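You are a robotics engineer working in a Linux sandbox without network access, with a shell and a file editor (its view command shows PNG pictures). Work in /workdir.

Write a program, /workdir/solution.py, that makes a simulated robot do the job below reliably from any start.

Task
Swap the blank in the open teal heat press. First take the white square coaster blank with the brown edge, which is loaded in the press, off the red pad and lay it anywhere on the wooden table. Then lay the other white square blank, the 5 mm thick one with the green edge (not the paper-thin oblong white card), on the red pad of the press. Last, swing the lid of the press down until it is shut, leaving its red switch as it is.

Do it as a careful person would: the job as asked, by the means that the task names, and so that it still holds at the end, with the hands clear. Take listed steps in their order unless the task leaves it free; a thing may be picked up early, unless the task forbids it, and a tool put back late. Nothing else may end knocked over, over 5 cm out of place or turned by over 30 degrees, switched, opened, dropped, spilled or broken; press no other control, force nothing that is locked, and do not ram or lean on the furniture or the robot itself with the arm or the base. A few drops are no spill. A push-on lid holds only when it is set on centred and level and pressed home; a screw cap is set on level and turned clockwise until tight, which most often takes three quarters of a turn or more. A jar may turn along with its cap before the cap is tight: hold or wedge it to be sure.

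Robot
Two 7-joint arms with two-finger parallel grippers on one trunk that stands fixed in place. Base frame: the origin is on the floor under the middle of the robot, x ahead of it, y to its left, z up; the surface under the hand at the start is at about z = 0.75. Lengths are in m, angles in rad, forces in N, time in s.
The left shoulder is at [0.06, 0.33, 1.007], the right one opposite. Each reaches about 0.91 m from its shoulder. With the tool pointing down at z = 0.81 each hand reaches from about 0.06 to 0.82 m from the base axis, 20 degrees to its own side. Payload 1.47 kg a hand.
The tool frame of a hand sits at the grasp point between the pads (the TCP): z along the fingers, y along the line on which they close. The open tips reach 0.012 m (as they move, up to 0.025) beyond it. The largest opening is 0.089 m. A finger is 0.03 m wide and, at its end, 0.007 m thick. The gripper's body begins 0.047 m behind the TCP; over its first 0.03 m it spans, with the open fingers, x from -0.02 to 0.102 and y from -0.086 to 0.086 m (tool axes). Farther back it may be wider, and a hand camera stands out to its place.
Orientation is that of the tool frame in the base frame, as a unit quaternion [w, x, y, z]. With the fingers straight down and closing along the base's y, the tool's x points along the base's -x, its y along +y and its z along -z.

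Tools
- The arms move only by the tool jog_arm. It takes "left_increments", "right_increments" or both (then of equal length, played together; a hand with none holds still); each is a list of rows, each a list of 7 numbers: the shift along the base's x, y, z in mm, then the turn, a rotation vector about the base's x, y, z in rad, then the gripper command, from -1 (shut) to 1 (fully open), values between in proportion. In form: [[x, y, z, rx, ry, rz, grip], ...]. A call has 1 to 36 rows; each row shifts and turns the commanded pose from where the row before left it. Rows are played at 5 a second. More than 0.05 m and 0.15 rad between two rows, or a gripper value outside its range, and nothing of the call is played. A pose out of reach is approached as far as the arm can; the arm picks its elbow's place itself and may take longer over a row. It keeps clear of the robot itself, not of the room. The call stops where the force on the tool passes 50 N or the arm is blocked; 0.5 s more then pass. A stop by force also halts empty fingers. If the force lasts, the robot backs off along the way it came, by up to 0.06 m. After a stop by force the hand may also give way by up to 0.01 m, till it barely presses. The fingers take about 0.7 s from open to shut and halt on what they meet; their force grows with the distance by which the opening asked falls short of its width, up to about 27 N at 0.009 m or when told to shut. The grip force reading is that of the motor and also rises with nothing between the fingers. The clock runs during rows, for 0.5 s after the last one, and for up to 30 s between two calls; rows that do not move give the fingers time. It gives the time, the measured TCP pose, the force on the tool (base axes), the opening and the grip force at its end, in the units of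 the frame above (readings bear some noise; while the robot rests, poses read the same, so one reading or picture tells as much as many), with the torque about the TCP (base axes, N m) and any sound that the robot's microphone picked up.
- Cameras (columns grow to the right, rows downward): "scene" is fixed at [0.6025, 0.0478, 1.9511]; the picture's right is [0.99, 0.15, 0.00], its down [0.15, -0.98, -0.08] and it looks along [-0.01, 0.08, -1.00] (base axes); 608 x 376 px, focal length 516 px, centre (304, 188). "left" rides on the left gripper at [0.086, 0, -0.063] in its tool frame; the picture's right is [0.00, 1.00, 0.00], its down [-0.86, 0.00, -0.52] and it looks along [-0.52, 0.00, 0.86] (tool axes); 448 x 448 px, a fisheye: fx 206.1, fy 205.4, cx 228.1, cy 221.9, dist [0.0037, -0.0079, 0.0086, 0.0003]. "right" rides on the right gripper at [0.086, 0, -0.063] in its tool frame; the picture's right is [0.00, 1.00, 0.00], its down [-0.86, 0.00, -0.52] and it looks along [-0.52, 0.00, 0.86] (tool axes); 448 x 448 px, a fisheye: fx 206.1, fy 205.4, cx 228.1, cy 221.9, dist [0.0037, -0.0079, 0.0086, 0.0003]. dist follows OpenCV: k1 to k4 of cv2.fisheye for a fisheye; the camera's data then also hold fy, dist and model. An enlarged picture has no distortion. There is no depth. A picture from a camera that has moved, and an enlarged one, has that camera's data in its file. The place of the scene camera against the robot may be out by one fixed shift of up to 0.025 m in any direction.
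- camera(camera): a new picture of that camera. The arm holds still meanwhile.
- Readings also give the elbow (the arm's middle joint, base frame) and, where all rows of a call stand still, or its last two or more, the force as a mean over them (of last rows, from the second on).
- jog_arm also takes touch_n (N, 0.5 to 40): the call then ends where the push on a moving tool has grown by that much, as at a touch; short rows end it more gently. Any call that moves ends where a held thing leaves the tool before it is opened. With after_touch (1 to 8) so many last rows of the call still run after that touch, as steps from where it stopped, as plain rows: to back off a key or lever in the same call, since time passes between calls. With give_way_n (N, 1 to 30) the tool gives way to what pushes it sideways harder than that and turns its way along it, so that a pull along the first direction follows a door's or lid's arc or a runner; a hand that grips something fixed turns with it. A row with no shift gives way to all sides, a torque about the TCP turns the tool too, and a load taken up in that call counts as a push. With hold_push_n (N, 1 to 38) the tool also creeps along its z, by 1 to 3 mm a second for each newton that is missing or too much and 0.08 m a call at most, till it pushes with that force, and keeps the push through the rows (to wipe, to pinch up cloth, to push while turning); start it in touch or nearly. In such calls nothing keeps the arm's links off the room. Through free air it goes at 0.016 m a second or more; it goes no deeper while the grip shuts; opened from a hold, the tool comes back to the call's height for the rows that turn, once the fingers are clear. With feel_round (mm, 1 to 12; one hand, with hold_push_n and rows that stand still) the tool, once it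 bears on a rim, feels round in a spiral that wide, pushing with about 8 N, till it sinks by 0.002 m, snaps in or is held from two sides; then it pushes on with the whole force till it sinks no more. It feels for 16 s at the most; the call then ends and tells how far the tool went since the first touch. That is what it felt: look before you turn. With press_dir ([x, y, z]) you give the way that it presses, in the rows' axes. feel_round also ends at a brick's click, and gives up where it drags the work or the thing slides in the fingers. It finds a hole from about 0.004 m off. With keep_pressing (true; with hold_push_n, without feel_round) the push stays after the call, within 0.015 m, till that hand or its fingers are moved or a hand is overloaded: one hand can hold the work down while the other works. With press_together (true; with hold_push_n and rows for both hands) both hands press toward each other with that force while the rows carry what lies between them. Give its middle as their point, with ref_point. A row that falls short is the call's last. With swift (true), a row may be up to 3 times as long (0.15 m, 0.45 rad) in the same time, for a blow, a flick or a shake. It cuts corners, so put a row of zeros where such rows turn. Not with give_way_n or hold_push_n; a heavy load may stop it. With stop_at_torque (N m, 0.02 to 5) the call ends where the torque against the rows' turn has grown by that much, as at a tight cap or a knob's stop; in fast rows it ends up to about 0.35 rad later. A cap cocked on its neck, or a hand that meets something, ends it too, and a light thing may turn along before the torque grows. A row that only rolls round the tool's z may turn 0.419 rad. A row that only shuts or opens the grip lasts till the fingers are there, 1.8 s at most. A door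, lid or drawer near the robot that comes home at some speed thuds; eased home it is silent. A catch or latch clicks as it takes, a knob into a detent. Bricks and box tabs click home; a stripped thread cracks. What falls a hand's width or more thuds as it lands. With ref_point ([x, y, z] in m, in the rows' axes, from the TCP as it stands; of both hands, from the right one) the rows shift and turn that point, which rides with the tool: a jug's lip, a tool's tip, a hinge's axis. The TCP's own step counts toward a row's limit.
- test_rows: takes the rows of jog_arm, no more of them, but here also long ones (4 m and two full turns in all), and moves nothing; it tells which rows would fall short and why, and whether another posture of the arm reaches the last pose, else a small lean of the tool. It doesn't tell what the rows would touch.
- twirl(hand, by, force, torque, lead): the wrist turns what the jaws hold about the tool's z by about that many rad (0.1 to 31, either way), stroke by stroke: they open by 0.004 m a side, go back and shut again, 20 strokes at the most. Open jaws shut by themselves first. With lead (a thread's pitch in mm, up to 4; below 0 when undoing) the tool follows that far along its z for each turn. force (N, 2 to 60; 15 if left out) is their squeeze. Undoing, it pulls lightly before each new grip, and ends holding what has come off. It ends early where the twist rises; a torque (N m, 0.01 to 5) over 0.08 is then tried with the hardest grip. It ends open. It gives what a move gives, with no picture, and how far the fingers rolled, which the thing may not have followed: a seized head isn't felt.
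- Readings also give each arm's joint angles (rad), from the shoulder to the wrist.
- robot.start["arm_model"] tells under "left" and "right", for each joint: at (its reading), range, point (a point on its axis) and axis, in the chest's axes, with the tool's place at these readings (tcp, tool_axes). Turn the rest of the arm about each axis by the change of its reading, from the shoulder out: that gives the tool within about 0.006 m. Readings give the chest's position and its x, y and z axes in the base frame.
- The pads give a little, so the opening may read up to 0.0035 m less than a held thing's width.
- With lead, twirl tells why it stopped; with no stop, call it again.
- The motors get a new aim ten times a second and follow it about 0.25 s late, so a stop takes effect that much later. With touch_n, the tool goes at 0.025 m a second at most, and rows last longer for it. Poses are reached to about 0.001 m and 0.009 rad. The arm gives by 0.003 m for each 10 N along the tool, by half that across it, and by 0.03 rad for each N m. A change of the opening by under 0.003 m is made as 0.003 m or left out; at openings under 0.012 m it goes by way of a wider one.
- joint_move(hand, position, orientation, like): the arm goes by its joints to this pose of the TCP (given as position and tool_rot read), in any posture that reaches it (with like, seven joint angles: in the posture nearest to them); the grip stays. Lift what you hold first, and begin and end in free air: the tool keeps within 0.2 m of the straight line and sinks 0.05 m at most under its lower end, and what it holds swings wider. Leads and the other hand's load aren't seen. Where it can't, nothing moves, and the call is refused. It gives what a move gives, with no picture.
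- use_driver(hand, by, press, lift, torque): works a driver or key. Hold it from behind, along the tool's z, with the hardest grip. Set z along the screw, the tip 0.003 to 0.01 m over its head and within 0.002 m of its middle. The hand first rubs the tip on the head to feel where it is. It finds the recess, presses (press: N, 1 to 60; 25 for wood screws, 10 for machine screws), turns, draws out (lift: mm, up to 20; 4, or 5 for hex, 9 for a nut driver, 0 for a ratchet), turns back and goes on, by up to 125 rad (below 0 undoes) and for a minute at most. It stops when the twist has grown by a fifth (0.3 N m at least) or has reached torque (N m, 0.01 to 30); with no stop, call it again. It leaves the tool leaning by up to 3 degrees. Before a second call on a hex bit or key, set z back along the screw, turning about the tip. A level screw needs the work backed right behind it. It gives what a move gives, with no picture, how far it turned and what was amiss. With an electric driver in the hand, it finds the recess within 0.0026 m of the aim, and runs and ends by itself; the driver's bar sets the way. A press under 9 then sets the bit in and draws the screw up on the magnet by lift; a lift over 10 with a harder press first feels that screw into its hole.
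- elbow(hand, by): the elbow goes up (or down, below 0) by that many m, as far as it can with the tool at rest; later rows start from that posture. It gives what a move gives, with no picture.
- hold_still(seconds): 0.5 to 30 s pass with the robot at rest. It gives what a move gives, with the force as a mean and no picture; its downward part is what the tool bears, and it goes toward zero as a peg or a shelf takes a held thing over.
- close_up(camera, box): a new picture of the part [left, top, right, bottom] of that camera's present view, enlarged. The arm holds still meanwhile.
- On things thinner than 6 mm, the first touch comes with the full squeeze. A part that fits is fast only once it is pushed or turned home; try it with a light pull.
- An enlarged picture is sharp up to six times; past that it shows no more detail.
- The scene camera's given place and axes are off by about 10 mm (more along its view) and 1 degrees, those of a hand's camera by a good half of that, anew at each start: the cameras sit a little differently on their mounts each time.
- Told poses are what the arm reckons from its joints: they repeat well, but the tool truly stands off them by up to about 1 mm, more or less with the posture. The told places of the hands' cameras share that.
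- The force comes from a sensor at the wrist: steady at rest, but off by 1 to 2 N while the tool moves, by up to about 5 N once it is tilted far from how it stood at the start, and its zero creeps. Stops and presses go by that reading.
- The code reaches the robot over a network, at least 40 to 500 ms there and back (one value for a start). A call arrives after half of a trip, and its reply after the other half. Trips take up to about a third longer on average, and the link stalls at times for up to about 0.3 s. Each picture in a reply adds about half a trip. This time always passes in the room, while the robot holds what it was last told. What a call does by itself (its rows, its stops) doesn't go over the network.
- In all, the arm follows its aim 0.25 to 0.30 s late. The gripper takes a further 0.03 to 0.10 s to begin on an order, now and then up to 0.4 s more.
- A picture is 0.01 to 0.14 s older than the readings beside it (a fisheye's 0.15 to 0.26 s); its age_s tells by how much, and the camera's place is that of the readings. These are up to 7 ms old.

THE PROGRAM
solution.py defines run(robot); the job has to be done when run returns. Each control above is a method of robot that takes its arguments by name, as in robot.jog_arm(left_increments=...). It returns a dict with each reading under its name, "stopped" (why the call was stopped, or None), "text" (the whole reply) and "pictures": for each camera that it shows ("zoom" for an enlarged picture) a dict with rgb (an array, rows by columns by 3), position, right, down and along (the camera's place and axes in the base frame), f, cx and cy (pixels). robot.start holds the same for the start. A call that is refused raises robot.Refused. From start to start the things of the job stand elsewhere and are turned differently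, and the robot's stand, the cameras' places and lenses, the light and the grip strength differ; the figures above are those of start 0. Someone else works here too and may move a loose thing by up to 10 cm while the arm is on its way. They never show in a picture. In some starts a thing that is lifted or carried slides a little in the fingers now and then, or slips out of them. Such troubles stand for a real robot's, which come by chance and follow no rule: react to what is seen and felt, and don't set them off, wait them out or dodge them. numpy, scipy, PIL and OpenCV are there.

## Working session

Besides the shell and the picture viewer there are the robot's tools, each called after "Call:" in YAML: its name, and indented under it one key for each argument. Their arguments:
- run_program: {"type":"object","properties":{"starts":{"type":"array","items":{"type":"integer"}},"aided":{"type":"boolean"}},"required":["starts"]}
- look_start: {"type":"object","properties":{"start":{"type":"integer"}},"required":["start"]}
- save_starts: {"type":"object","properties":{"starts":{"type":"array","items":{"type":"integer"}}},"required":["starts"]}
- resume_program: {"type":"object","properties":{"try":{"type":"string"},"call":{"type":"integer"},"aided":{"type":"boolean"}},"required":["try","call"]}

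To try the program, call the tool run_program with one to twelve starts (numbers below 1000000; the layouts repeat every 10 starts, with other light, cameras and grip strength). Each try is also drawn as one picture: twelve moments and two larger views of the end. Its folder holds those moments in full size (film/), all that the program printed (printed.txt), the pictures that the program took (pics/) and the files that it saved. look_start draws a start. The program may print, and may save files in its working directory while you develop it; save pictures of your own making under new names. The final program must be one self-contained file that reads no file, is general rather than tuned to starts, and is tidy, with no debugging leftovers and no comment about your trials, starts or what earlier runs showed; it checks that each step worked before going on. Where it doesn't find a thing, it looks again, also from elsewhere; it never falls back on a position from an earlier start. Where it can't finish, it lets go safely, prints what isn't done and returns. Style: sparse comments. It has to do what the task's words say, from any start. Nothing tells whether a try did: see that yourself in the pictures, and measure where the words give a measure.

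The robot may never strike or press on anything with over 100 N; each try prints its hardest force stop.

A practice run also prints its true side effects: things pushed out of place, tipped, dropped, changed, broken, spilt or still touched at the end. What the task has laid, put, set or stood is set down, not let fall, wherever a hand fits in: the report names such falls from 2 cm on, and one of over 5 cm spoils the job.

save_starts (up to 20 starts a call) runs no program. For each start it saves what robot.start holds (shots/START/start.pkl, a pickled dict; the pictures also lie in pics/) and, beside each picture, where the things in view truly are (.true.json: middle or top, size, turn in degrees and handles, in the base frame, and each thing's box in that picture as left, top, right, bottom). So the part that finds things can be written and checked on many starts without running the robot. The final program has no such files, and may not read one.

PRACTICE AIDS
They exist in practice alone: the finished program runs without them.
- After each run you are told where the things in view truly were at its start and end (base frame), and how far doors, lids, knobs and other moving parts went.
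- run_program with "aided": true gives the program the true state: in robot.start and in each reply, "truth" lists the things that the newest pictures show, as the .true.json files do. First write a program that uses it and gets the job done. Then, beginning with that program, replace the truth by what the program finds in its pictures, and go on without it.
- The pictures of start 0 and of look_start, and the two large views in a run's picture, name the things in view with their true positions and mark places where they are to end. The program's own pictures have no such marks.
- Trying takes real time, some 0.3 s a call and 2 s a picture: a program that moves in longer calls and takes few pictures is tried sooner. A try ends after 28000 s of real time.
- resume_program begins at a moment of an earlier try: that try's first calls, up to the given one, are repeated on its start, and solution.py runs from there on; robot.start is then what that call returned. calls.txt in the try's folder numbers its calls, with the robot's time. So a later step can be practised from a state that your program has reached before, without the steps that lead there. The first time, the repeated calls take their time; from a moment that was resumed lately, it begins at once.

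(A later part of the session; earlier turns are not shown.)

```bash
cd /workdir && ls && ls runs | tail -20 && cat dev/main.py
```

```text
dev
pics
runs
shots
solution.py
start0
002_start0
003_start2
004_start2
005_start2
006_start2
007_start8
008_start0
008_start3
009_start1
009_start10
009_start13
009_start16
009_start18
009_start2
009_start4
009_start5
009_start7
009_start9
010_start2
010_start8
"""Swap the coaster blank in the heat press, then shut the lid.

A blank is wider than the jaws, so it is lifted between the shut fingertips of both hands.
To bring it into place for that, one hand slides it. All seeing is done by the hand cameras.
"""
from typing import NamedTuple

import cv2
import numpy as np
from scipy.optimize import least_squares
from scipy.spatial.transform import Rotation

HANDS = ("left", "right")
SIDE = {"left": 1, "right": -1}
UP = np.array([0.0, 0.0, 1.0])
POSTURE = {"left": [0.15, 0.1, 0.0, 2.0, 0.0, 0.8, 1.7], "right": [0.3, 0.1, 0.0, 2.0, 0.0, 0.8, 1.9]}
SHOULDER = np.array([0.06, 0.33, 1.007])
WRIST_BACK, WRIST_OFFSET, WRIST_REACH = 0.247, 0.076, 0.638
FULL_OPENING = 0.0888
FINGER = np.array([0.015, 0.007, 0.024])  # corner of a shut fingertip, in the tool frame
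LEAN = np.radians(2.5)

TABLE_Z = 0.75
PAD_Z = TABLE_Z + 0.0495
PAD_HALF, PAD_THICK = (0.08, 0.085), 0.008
HINGE_AHEAD, HINGE_UP = 0.1145, 0.0245
BAR_RADIUS, BAR_LEAD, LID_OPEN = 0.251, 1.4, 80.0
HALF, THICK = 0.045, 0.005

STAGE = 0.205  # how far in front of the pad's middle a blank clears the press
CLEARANCE = 0.018
GAP, SQUEEZE = 0.012, -0.006
STATIONS = [(0.52, 0.05, 1.05), (0.48, -0.13, 1.05), (0.48, 0.25, 1.05), (0.42, 0.05, 1.15)]
TRIES = 10


class Failed(Exception):
    pass


def heading(yaw):
    return np.array([np.cos(yaw), np.sin(yaw), 0.0])


def across(yaw):
    return heading(yaw + np.pi / 2)


class Place(NamedTuple):
    point: np.ndarray
    yaw: float

    def shifted(self, ahead=0.0, left=0.0, up=0.0):
        return Place(self.point + ahead * heading(self.yaw) + left * across(self.yaw) + up * UP, self.yaw)

    def at_height(self, z):
        return Place(np.r_[self.point[:2], z], self.yaw)

    def facing(self, yaw):
        """The same square, named by its side that is nearest to this heading."""
        return Place(self.point, yaw + (self.yaw - yaw + np.pi / 4) % (np.pi / 2) - np.pi / 4)

    def offset(self, other):
        return np.array([heading(self.yaw), across(self.yaw)]) @ (other.point - self.point)

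    def distance(self, other):
        return np.linalg.norm(self.offset(other))

    def matches(self, other, distance, degrees):
        return self.distance(other) < distance and abs(other.facing(self.yaw).yaw - self.yaw) < np.radians(degrees)

    def area(self, ahead, left, step):
        a, b = np.meshgrid(np.arange(*ahead, step), np.arange(*sorted(left), step))
        return self.point + a[..., None] * heading(self.yaw) + b[..., None] * across(self.yaw)

    def towards(self, other):
        steps = int(max(np.linalg.norm(other.point - self.point) / 0.019, abs(other.yaw - self.yaw) / 0.055)) + 1
        return [Place(self.point + u * (other.point - self.point), self.yaw + u * (other.yaw - self.yaw))
                for u in np.arange(1, steps + 1) / steps]

    @property
    def raised(self):
        return self.point[2] > TABLE_Z + 0.025


TABLE = Place(TABLE_Z * UP, 0.0)


# Seeing

class View:
    """A fisheye picture, with its pixels classed by their colour against that of the table."""

    def __init__(self, picture, mount=(0, 0, 0), wood=None):
        self.lens = picture
        self.axes = np.array([picture[name] for name in ("right", "down", "along")], float)
        self.origin = np.array(picture["position"], float) + np.dot(mount, self.axes)
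        self.rgb = cv2.GaussianBlur(np.float32(picture["rgb"]), (0, 0), 0.7)
        self.dark = (self.rgb.max(2) < 62) & (self.rgb[..., 0] - self.rgb[..., 1] < 20)
        own_hand = cv2.morphologyEx(np.uint8(self.dark), cv2.MORPH_OPEN, np.ones((9, 9), np.uint8))
        own_hand[335:] = 1
        self.clear = cv2.dilate(own_hand, np.ones((7, 7), np.uint8)) == 0

        levels = np.log(self.rgb + 4)
        if wood is None:
            wood = np.median(self.sample(levels, TABLE.area((0.36, 0.58), (-0.25, 0.35), 0.005)), axis=(0, 1))
        self.wood_colour = wood
        r, g, b = np.moveaxis(levels - wood, -1, 0)
        self.redness = np.clip(r - g, -0.35, 0.4)
        self.white = (abs(b - r - 0.37) < 0.13) & (abs(r - g + 0.135) < 0.08) & (g > -0.9)
        self.wood = (abs(b - r) < 0.16) & (abs(r - g) < 0.08) & (g > -0.8)
        self.red = self.redness > 0.25
        self.teal = self.redness < -0.3

    def pixels(self, points):
        x, y, z = np.moveaxis((points - self.origin) @ self.axes.T, -1, 0)
        radius = np.hypot(x, y) + 1e-9
        angle = np.arctan2(radius, z)
        scale = angle * np.polyval([*self.lens["dist"][::-1], 1], angle ** 2) / radius
        return np.stack([self.lens["cx"] + self.lens["f"] * scale * x,
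                         self.lens["cy"] + self.lens["fy"] * scale * y], -1)

    def sample(self, image, points):
        return cv2.remap(np.float32(image), np.float32(self.pixels(points)), None, cv2.INTER_LINEAR)

    def mount_error(self, tip):
        """The shift of the camera that puts the shut fingertips where the picture shows them."""
        shape = np.zeros((44, 56), np.float32)
        shape[:10] = shape[10:30, :14] = shape[10:30, 42:] = -1
        shape[10:, 17:39] = 1
        expected = self.pixels(tip)
        left, top = np.int32(expected) - [58, 45]
        score = cv2.matchTemplate(np.float32(self.dark[top:top + 114, left:left + 116]), shape, cv2.TM_CCORR)
        if score.max() < 0.8 * (shape > 0).sum():
            return None
        row, column = np.unravel_index(score.argmax(), score.shape)
        miss = expected - [left + column + 27.5, top + row + 9.5]
        return np.r_[0.9 * miss * np.linalg.norm(tip - self.origin) / self.lens["f"], 0]


def share(views, pick, points):
    """For each point, the share of the views that show it as picked, and whether any shows it."""
    seen = sum(view.sample(view.clear, points) for view in views)
    picked = sum(view.sample(pick(view) & view.clear, points) for view in views)
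    return picked / np.maximum(seen, 1), np.minimum(seen, 1)


def clutter(views, place, ahead, left):
    return np.mean(share(views, lambda view: view.wood, place.area(ahead, left, 0.005))[0] < 0.2)


def scan(views, z, inner, outer, half, least):
    """Rough places, best first, of level rectangles that are inner within and outer all round."""
    step = 0.004
    points = TABLE.at_height(z).area((0.1, 1.05), (-0.65, 0.75), step)
    inside, seen = share(views, inner, points)
    outside, _ = share(views, outer, points)
    x, y = np.meshgrid(*[np.arange(-36, 37) * step] * 2)
    yaws = np.radians(np.arange(-45, 45, 7.5))

    def mean_over(image, zone):
        kernel = np.float32(zone) / zone.sum()
        return cv2.filter2D(image, -1, kernel) / np.maximum(cv2.filter2D(seen, -1, kernel), 0.75)

    scores = []
    for c, s in zip(np.cos(yaws), np.sin(yaws)):
        beyond = np.maximum(abs(c * x + s * y) - half[0], abs(c * y - s * x) - half[1])
        scores.append(mean_over(inside, beyond < -0.005) ** 2 * mean_over(outside, abs(beyond - 0.01) < 0.005))
    score, turn = np.max(scores, 0), np.argmax(scores, 0)
    while score.max() > least:
        best = np.unravel_index(score.argmax(), score.shape)
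        yield Place(points[best], yaws[turn[best]])
        score[np.linalg.norm(points - points[best], axis=2) < 0.07] = 0


def edge_points(view, place, is_pad, reach):
    half, level, inner = (PAD_HALF, view.redness, view.red) if is_pad else ((HALF, HALF), view.rgb[..., 2], view.white)
    for side in range(4):
        middle = Place(place.point, place.yaw + side * np.pi / 2).shifted(half[side % 2])
        if not is_pad:
            middle = middle.shifted(up=THICK)
        elif (view.origin - middle.point) @ heading(middle.yaw) > 0:
            middle = middle.shifted(up=-PAD_THICK)  # a side that faces the camera is red down to its foot
        outward = np.arange(-reach - 0.004, reach + 0.0041, 0.0005)[:, None] * heading(middle.yaw)
        along = np.linspace(-0.88, 0.88, 15)[:, None, None] * half[1 - side % 2] * across(middle.yaw)
        points = middle.point + along + outward
        profile, clear, within = (view.sample(image, points) for image in (level, view.clear, inner))
        for i, k in enumerate((profile[:, 6:-10] - profile[:, 10:-6]).argmax(1) + 8):
            if clear[i, k - 8:k + 9].min() > 0.9 and within[i, k - 8] > 0.5 > within[i, k + 8]:
                yield *points[i, k, :2], side, half[side % 2]


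def fit(views, place, is_pad=False, whole=True):
    """The place refined on the edges, or None. A whole one shows four sides at the right size."""
    for reach in (0.014, 0.008):
        edges = np.array([point for view in views for point in edge_points(view, place, is_pad, reach)])
        x, y, side, half = edges.reshape(-1, 4).T
        counts = np.bincount(np.int32(side), minlength=4).reshape(2, 2)
        if (counts.min() if whole else counts.sum(0).min()) < 4:
            return None

        def miss(pose):
            normal = pose[2] + side * np.pi / 2
            return (x - pose[0]) * np.cos(normal) + (y - pose[1]) * np.sin(normal) - half

        best = least_squares(miss, [*place.point[:2], place.yaw], loss="soft_l1", f_scale=0.002)
        place = Place(np.r_[best.x[:2], place.point[2]], best.x[2])
    if whole and any(abs(best.fun[side == k].mean() + best.fun[side == k + 2].mean()) > 0.009 for k in (0, 1)):
        return None
    return place


def find_pad(views):
    rough = scan(views, PAD_Z - PAD_THICK / 2, lambda view: view.red | view.white, lambda view: view.teal, PAD_HALF, 0.3)
    return next(filter(None, (fit(views, place.at_height(PAD_Z), is_pad=True) for place in rough)), None)


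def find_blanks(views, pad):
    found = []
    for z in (PAD_Z, TABLE_Z):
        for rough in scan(views, z + THICK, lambda view: view.white, lambda view: ~view.white, (HALF, HALF), 0.55):
            ahead, left = pad.offset(rough)
            on_press = ahead > -0.14 and abs(left) < 0.13
            if ahead < 0.1 and on_press == (z == PAD_Z):
                found.append(fit(views, rough.at_height(z)))
    return [place.facing(pad.yaw) for place in found if place]


# Hand poses; the cameras face outward, so that the two hands fit side by side

def tool_axes(hand, yaw, pitch, lean=0.0):
    out = SIDE[hand] * across(yaw)
    forward = np.cos(pitch) * heading(yaw) - np.sin(pitch) * UP
    x, z = np.cos(lean) * out + np.sin(lean) * forward, np.cos(lean) * forward - np.sin(lean) * out
    return np.column_stack([x, np.cross(z, x), z])


def inner_corner(hand):
    return FINGER * [-1, -SIDE[hand], 1]


def beside(hand, blank, pitch, gap):
    axes = tool_axes(hand, blank.yaw, pitch, LEAN)
    return blank.shifted(-0.003, SIDE[hand] * (HALF + gap)).point - axes @ inner_corner(hand), axes


def pair(blank, pitch, gap, lift=None):
    return {hand: beside(hand, blank.shifted(up=lift[hand] if lift else 0), pitch[hand], gap) for hand in HANDS}


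def on_top(hand, blank, pitch, twist):
    axes = tool_axes(hand, blank.yaw + twist, pitch)
    return blank.point + THICK * UP - axes @ (FINGER * [0, -SIDE[hand], 1]), axes


def at_bar(hand, pad, degrees, pitch, back=0.003):
    angle, axes = np.radians(degrees + BAR_LEAD), tool_axes(hand, pad.yaw, pitch)
    bar = pad.shifted(HINGE_AHEAD - BAR_RADIUS * np.cos(angle), up=HINGE_UP + BAR_RADIUS * np.sin(angle))
    return bar.point - back * axes[:, 2], axes


def station(point):
    return pair(Place(np.array(point), 0.0), dict.fromkeys(HANDS, np.radians(75)), 0.1)


def hover(blank):
    return blank.shifted(-0.025, up=0.15)


def in_reach(hand, pose):
    point, axes = pose
    arm = SHOULDER * [1, SIDE[hand], 1] - (point - WRIST_BACK * axes[:, 2])
    along = arm @ axes[:, 2]
    return np.hypot(along, np.sqrt(arm @ arm - along ** 2) - WRIST_OFFSET) < WRIST_REACH


def steepest(hand, poses_at, highest, lowest):
    pitches = np.radians(np.arange(highest, lowest - 1, -1))
    return next((pitch for pitch in pitches if all(in_reach(hand, pose) for pose in poses_at(pitch))), pitches[-1])


def pinch_pitch(blank):
    places = (blank, blank.shifted(up=CLEARANCE), hover(blank))
    return {hand: steepest(hand, lambda pitch: [beside(hand, place, pitch, SQUEEZE) for place in places], 70, 45)
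            for hand in HANDS}


class Rig:
    """The two arms. Rows shift the commanded pose, so that is kept apart from the measured one."""

    def __init__(self, robot):
        self.robot = robot
        self.state = robot.start
        self.aim = {hand: self.pose(hand) for hand in HANDS}
        self.opening = dict.fromkeys(HANDS, 0.0)
        self.mount = dict.fromkeys(HANDS)
        self.wood = dict.fromkeys(HANDS)

    def pose(self, hand):
        axes = Rotation.from_quat(np.roll(self.state[hand + "_tool_rot"], -1)).as_matrix()
        return np.array(self.state[hand + "_position"]), axes

    def point(self, hand, in_tool):
        position, axes = self.pose(hand)
        return position + axes @ in_tool

    def force(self, hand):
        return np.array(self.state[hand + "_force"])

    def rows(self, path, step):
        rows, at = {hand: [] for hand in path[0]}, dict(self.aim)
        for goal in path:
            legs = {hand: (point - at[hand][0], Rotation.from_matrix(axes @ at[hand][1].T).as_rotvec())
                    for hand, (point, axes) in goal.items()}
            size = max(max(np.linalg.norm(shift), np.linalg.norm(turn) / 3) for shift, turn in legs.values())
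            count = int(size / step) + 1
            for hand, (shift, turn) in legs.items():
                grip = 2 * self.opening[hand] / FULL_OPENING - 1
                rows[hand] += [np.r_[1000 * shift / count, turn / count, grip].tolist()] * count
            at.update(goal)
        return {hand + "_increments": of_hand for hand, of_hand in rows.items()}

    def can(self, *path):
        return "every row is in reach" in self.robot.test_rows(**self.rows(path, np.inf))["text"]

    def move(self, *path, step=0.04, **options):
        """True where the whole path was played."""
        rows = self.rows(path, step)
        for first in range(0, max(map(len, rows.values())), 36):
            self.state = self.robot.jog_arm(**{name: r[first:first + 36] for name, r in rows.items()}, **options)
            if self.state["stopped"] or "out of reach" in self.state["text"]:
                self.aim.update({hand: self.pose(hand) for hand in path[0]})
                return False
        self.aim.update(path[-1])
        return True

    def shift(self, hands, by, **options):
        return self.move({hand: (self.aim[hand][0] + by, self.aim[hand][1]) for hand in hands}, **options)

    def touch(self, hand, pose):
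        """Feel down through this pose; gives how far over it the fingertip met something."""
        self.move({hand: (pose[0] - 0.008 * UP, pose[1])}, step=0.003, touch_n=3)
        return self.pose(hand)[0][2] - pose[0][2]

    def grip(self, hand, opening):
        self.opening[hand] = opening
        self.move(*[{hand: self.aim[hand]}] * 5)
        return self.state[hand + "_opening"]

    def swing(self, goal):
        """Go there by the joints, which also brings the elbows back to their usual posture."""
        for hand, (point, axes) in goal.items():
            orientation = np.roll(Rotation.from_matrix(axes).as_quat(), 1).tolist()
            try:
                self.state = self.robot.joint_move(hand=hand, position=point.tolist(), orientation=orientation,
                                                   like=POSTURE[hand])
            except self.robot.Refused:
                continue
            self.aim[hand] = self.pose(hand)

    def retire(self, point=STATIONS[0]):
        self.opening = dict.fromkeys(HANDS, 0.0)
        self.move(station(point))
        self.swing(station(point))

    def park(self, hand):
        self.move({hand: (np.array([0.42, 0.33 * SIDE[hand], 1.12]), self.aim[hand][1])})

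    def look(self, hands=HANDS):
        self.state = self.robot.hold_still(seconds=0.5)
        views = []
        for hand in hands:
            picture = self.robot.camera(camera=hand)["pictures"][hand]
            if self.mount[hand] is None and self.opening[hand] == 0:
                self.mount[hand] = View(picture).mount_error(self.point(hand, FINGER * [0.9, 0, 0.92]))
            views.append(View(picture, (0, 0, 0) if self.mount[hand] is None else self.mount[hand], self.wood[hand]))
            self.wood[hand] = views[-1].wood_colour
        return views


class Job:
    def __init__(self, robot):
        self.rig = Rig(robot)
        self.views = []
        self.pad = self.brown = self.green = None
        self.brown_rests = False

    @property
    def stage(self):
        return self.pad.shifted(-STAGE).at_height(TABLE_Z)

    @property
    def bay(self):
        """The place on the pad, nearest to its middle, that both hands reach steeply enough to clear its posts."""
        places = [self.pad.shifted(-back) for back in np.arange(0, 0.026, 0.005)]
        return next((place for place in places if min(pinch_pitch(place).values()) > np.radians(51.5)), places[-1])

    def prepare(self):
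        rig = self.rig
        rig.move({hand: (np.array([0.42, 0.26 * SIDE[hand], 1.15]), rig.aim[hand][1]) for hand in HANDS})
        rig.swing(station(STATIONS[0]))

    def survey(self):
        """Find the press and both blanks. The blank that was not being handled is told by where it lay."""
        self.views = []
        for point in STATIONS:
            self.rig.retire(point)
            self.views += self.rig.look()
            for views in (self.views[-2:], self.views):
                pad = find_pad(views)
                blanks = find_blanks(views, pad)[:2] if pad else []
                if len(blanks) == 2:
                    self.pad = pad
                    if self.brown is None or self.brown_rests:
                        self.brown, self.green = sorted(blanks, key=(self.brown or pad).distance)
                    else:
                        self.green, self.brown = sorted(blanks, key=self.green.distance)
                    return
        raise Failed("I can't see the pad and both blanks lying flat")

    def inspect(self, place):
        """Hover over this place and give the blank that lies about there, if one does."""
        self.rig.move(pair(hover(place), pinch_pitch(self.bay), GAP))
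        views = self.rig.look()
        self.pad = fit(views, self.pad, is_pad=True) or self.pad
        return self.blank_near(views, place)

    def blank_near(self, views, place):
        near = [b for b in find_blanks(views, self.pad) if b.raised == place.raised and b.distance(place) < 0.08]
        return min(near, key=place.distance).facing(place.yaw) if near else None

    def still_there(self, blank, hands=HANDS):
        seen = fit(self.rig.look(hands), blank, whole=False)
        return bool(seen) and seen.distance(blank) < 0.012

    def free_spots(self):
        """Places on bare wood, best first, that are out of the way of the green blank."""
        green_way = [self.green, *self.green.towards(self.stage)]
        rated = []
        for back in (0.0, 0.02, 0.05, 0.09, 0.14, 0.19):
            for left in np.arange(-0.3, 0.31, 0.02):
                point = self.stage.shifted(-back, left).point
                spot = Place(point, np.arctan2(point[1], point[0]) / 2)
                if spot.distance(self.stage) < 0.175 or min(map(spot.distance, green_way)) < 0.15:
                    continue
                under = clutter(self.views, spot, (-0.065, 0.065), (-0.1, 0.1))
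                around = clutter(self.views, spot, (-0.1, 0.06), (-0.19, 0.19))
                if under < 0.06:
                    crowding = max(0, 0.25 - spot.distance(self.green))
                    rated.append((under + 2 * around + crowding + back + spot.distance(self.stage), spot))
        return [spot for _, spot in sorted(rated, key=lambda entry: entry[0])]

    def slide(self, blank, goal):
        """Press on the blank with the fingertips of one hand and draw it to the goal."""
        rig, blank = self.rig, blank.facing(goal.yaw)
        nearer = HANDS if blank.point[1] + goal.point[1] > 0 else HANDS[::-1]
        if blank.raised:
            pitch, opening, goal = np.radians(65), 0.0, Place(goal.point, blank.yaw)
            ways = [(hand, self.pad.yaw - blank.yaw) for hand in nearer]
        else:
            pitch, opening = np.pi / 2, FULL_OPENING / 2
            ways = [(hand, SIDE[hand] * roll - (blank.yaw + goal.yaw) / 2) for roll in (-0.3, 0.3) for hand in nearer]
            ways.sort(key=lambda way: clutter(self.views, Place(blank.point, blank.yaw + way[1]), (-0.09, 0.09),
                                              (-0.06 * SIDE[way[0]], 0.125 * SIDE[way[0]])) // 0.06)

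        def route(start):
            too_close = 0 if start.raised else max(0, self.pad.offset(start)[0] + STAGE + 0.01)
            clear = Place(start.point - too_close * heading(self.pad.yaw), start.yaw)
            return [*start.towards(clear), *clear.towards(goal)]

        def poses(places, up=0.0):
            return [{hand: on_top(hand, place.shifted(up=up), pitch, twist)} for place in places]

        for hand, twist in ways:
            rig.retire()
            rig.park(HANDS[hand == "left"])
            if rig.can(*poses([blank], 0.14), *poses([blank, *route(blank)[::3], goal])):
                break
        else:
            raise Failed("no hand can slide the blank from where it lies")
        rig.opening[hand] = opening
        rig.move(*poses([blank], 0.14))
        blank = self.blank_near(rig.look([hand]), blank)
        if not blank:
            return
        if (rig.move(*poses([blank], 0.11)) and rig.move(*poses([blank], 0.012), step=0.005, touch_n=6)
                and self.still_there(blank, [hand])):
            height = rig.touch(hand, poses([blank])[0][hand])
            if abs(height) < 0.0035:
                rig.move(*poses(route(blank), height), hold_push_n=5)
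        rig.shift([hand], 0.14 * UP)

    def holding(self):
        tips = [self.rig.point(hand, inner_corner(hand)) for hand in HANDS]
        return abs(np.linalg.norm(tips[0] - tips[1]) - 2 * HALF) < 0.005

    def carry(self, blank, routes):
        """Take the blank by two opposite edges along the first route that the arms can follow, and set it down."""
        rig = self.rig
        for route in routes:
            pitch = pinch_pitch(blank if blank.raised else route[-1])
            route = [blank.shifted(up=CLEARANCE), *route]
            if rig.can(pair(hover(blank), pitch, GAP), pair(blank, pitch, GAP),
                       *[pair(place, pitch, SQUEEZE) for place in (blank, *route)], pair(route[-1], pitch, GAP)):
                break
        else:
            raise Failed("the hands can't carry the blank to a free place")

        at, lift = blank, None
        if (rig.move(*[pair(place, pitch, GAP) for place in (hover(blank), blank.shifted(up=0.06))], step=0.03)
                and rig.move(pair(blank.shifted(up=0.012), pitch, GAP), step=0.015) and self.still_there(blank)):
            lift = {hand: rig.touch(hand, beside(hand, blank, pitch[hand], GAP)) + 0.0004 for hand in HANDS}
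        if lift and max(map(abs, lift.values())) < 0.0038:
            rig.move(pair(blank, pitch, GAP, lift))
            rig.move(pair(blank, pitch, SQUEEZE, lift), step=0.004)
            if self.holding() and self.still_there(blank):
                at = self.follow(blank, route, lambda place: pair(place, pitch, SQUEEZE, lift))
            rig.move(pair(at.shifted(up=0.001), pitch, GAP, lift), step=0.004)
        rig.shift(HANDS, 0.05 * UP, step=0.025)
        rig.move(pair(hover(at).at_height(max(hover(at).point[2], TABLE_Z + 0.17)), pitch, GAP))

    def follow(self, at, route, poses):
        """Carry the held blank along; gives where the hands came to rest."""
        rig, end = self.rig, route[-1]
        for goal in (*route[:-1], end.shifted(up=0.008)):
            places = at.towards(goal)
            if not rig.move(*map(poses, places)):
                rig.shift(HANDS, -0.08 * UP, step=0.004, touch_n=3)
                middle = np.mean([rig.point(hand, inner_corner(hand)) for hand in HANDS], axis=0)
                return Place(middle, min(places, key=Place(middle, 0.0).distance).yaw)
            at = goal
            if not self.holding():
                return at
        rig.move(poses(end), step=0.003)
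        return end

    def unload(self):
        for _ in range(TRIES):
            self.survey()
            if not self.brown.raised:
                return
            blank = self.inspect(self.pad)
            if not blank:
                continue
            if blank.distance(self.bay) > 0.012:
                self.slide(blank, self.bay)
            else:
                lane = [self.stage.at_height(PAD_Z + CLEARANCE), self.stage.shifted(up=CLEARANCE)]
                self.carry(blank, [[*lane, spot.shifted(up=CLEARANCE), spot] for spot in self.free_spots()[:30]])
        raise Failed("the brown blank would not come off the pad")

    def load(self):
        for attempt in range(TRIES):
            if attempt:
                self.survey()
            self.brown_rests = True
            if self.green.raised:
                blank = self.inspect(self.pad)
                if blank and blank.distance(self.pad) < 0.012:
                    return
                if blank:
                    self.slide(blank, self.pad)
            elif self.brown.distance(self.stage) < 0.15:
                self.brown_rests = False
                spots = self.free_spots()
                if not spots:
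                    raise Failed("there is no room in front of the press")
                self.slide(self.brown, spots[0])
            elif not self.stage.matches(self.green, 0.025, 10):
                self.slide(self.green, self.stage)
            else:
                blank = self.inspect(self.green)
                if blank and self.stage.matches(blank, 0.04, 15):
                    lane = [blank.at_height(PAD_Z + CLEARANCE), self.stage.at_height(PAD_Z + CLEARANCE)]
                    self.carry(blank, [[*lane, self.bay.shifted(up=CLEARANCE), self.bay]])
        raise Failed("the green blank would not come to lie on the pad")

    def lower_lid(self, hand):
        """Swing the lid down with its bar loosely between the fingers; true where it was pressed home."""
        rig, pad = self.rig, self.pad
        pitch = steepest(hand, lambda pitch: [at_bar(hand, pad, LID_OPEN, pitch)], 42, 20)

        def poses(angles, back=0.003):
            return [{hand: at_bar(hand, pad, angle, pitch, back)} for angle in angles]

        def lid_angle():
            return np.degrees((rig.pose(hand)[0][2] - poses([0])[0][hand][0][2]) / BAR_RADIUS)

        rig.opening[hand] = 0.055
        if not rig.move(*poses([LID_OPEN], 0.12), *poses([LID_OPEN], 0.05)):
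            return False
        unloaded, pressed = rig.force(hand), False
        if rig.move(*poses([LID_OPEN]), step=0.005, touch_n=6) and rig.grip(hand, 0.014) > 0.016:
            rig.grip(hand, 0.029)
            if rig.move(*poses(np.linspace(LID_OPEN, 8, 30))) and rig.move(*poses([1]), step=0.004):
                for angle in range(0, -12, -1):
                    moved = rig.move(*poses([angle]), step=0.003)
                    push = (rig.force(hand) - unloaded)[2]
                    pressed = push > 9 and lid_angle() < 0
                    if pressed or push > 36 or not moved:
                        break
                rig.move(*poses([0 if pressed else lid_angle() + 2]), step=0.005)
        rig.grip(hand, 0.042)
        rig.shift([hand], -0.08 * rig.aim[hand][1][:, 2], step=0.012)
        rig.shift([hand], max(0, 0.98 - rig.aim[hand][0][2]) * UP)
        return pressed

    def shut_lid(self):
        hand, other = HANDS if self.pad.point[1] > 0 else HANDS[::-1]
        for _ in range(3):
            self.rig.retire()
            self.rig.park(other)
            pressed = self.lower_lid(hand)
            self.rig.retire()
            views = self.rig.look()
            teal, seen = share(views, lambda view: view.teal,
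                               self.pad.shifted(up=0.045).area((-0.07, 0.07), (-0.07, 0.07), 0.005))
            if pressed and teal.sum() > 0.6 * seen.sum():
                return
            self.pad = find_pad(views)
            if not self.pad or not self.inspect(self.pad):
                break
        raise Failed("the lid would not shut")


def run(robot):
    job = Job(robot)
    steps = [("lay the brown blank on the table", job.unload), ("lay the green blank on the pad", job.load),
             ("shut the lid", job.shut_lid)]
    job.prepare()
    for index, (_, step) in enumerate(steps):
        try:
            step()
        except (Failed, robot.Refused) as reason:
            print(f"Not done: {', '.join(name for name, _ in steps[index:])} ({reason}).")
            job.rig.retire()
            return
    print("The blanks are swapped and the lid is shut.")
```

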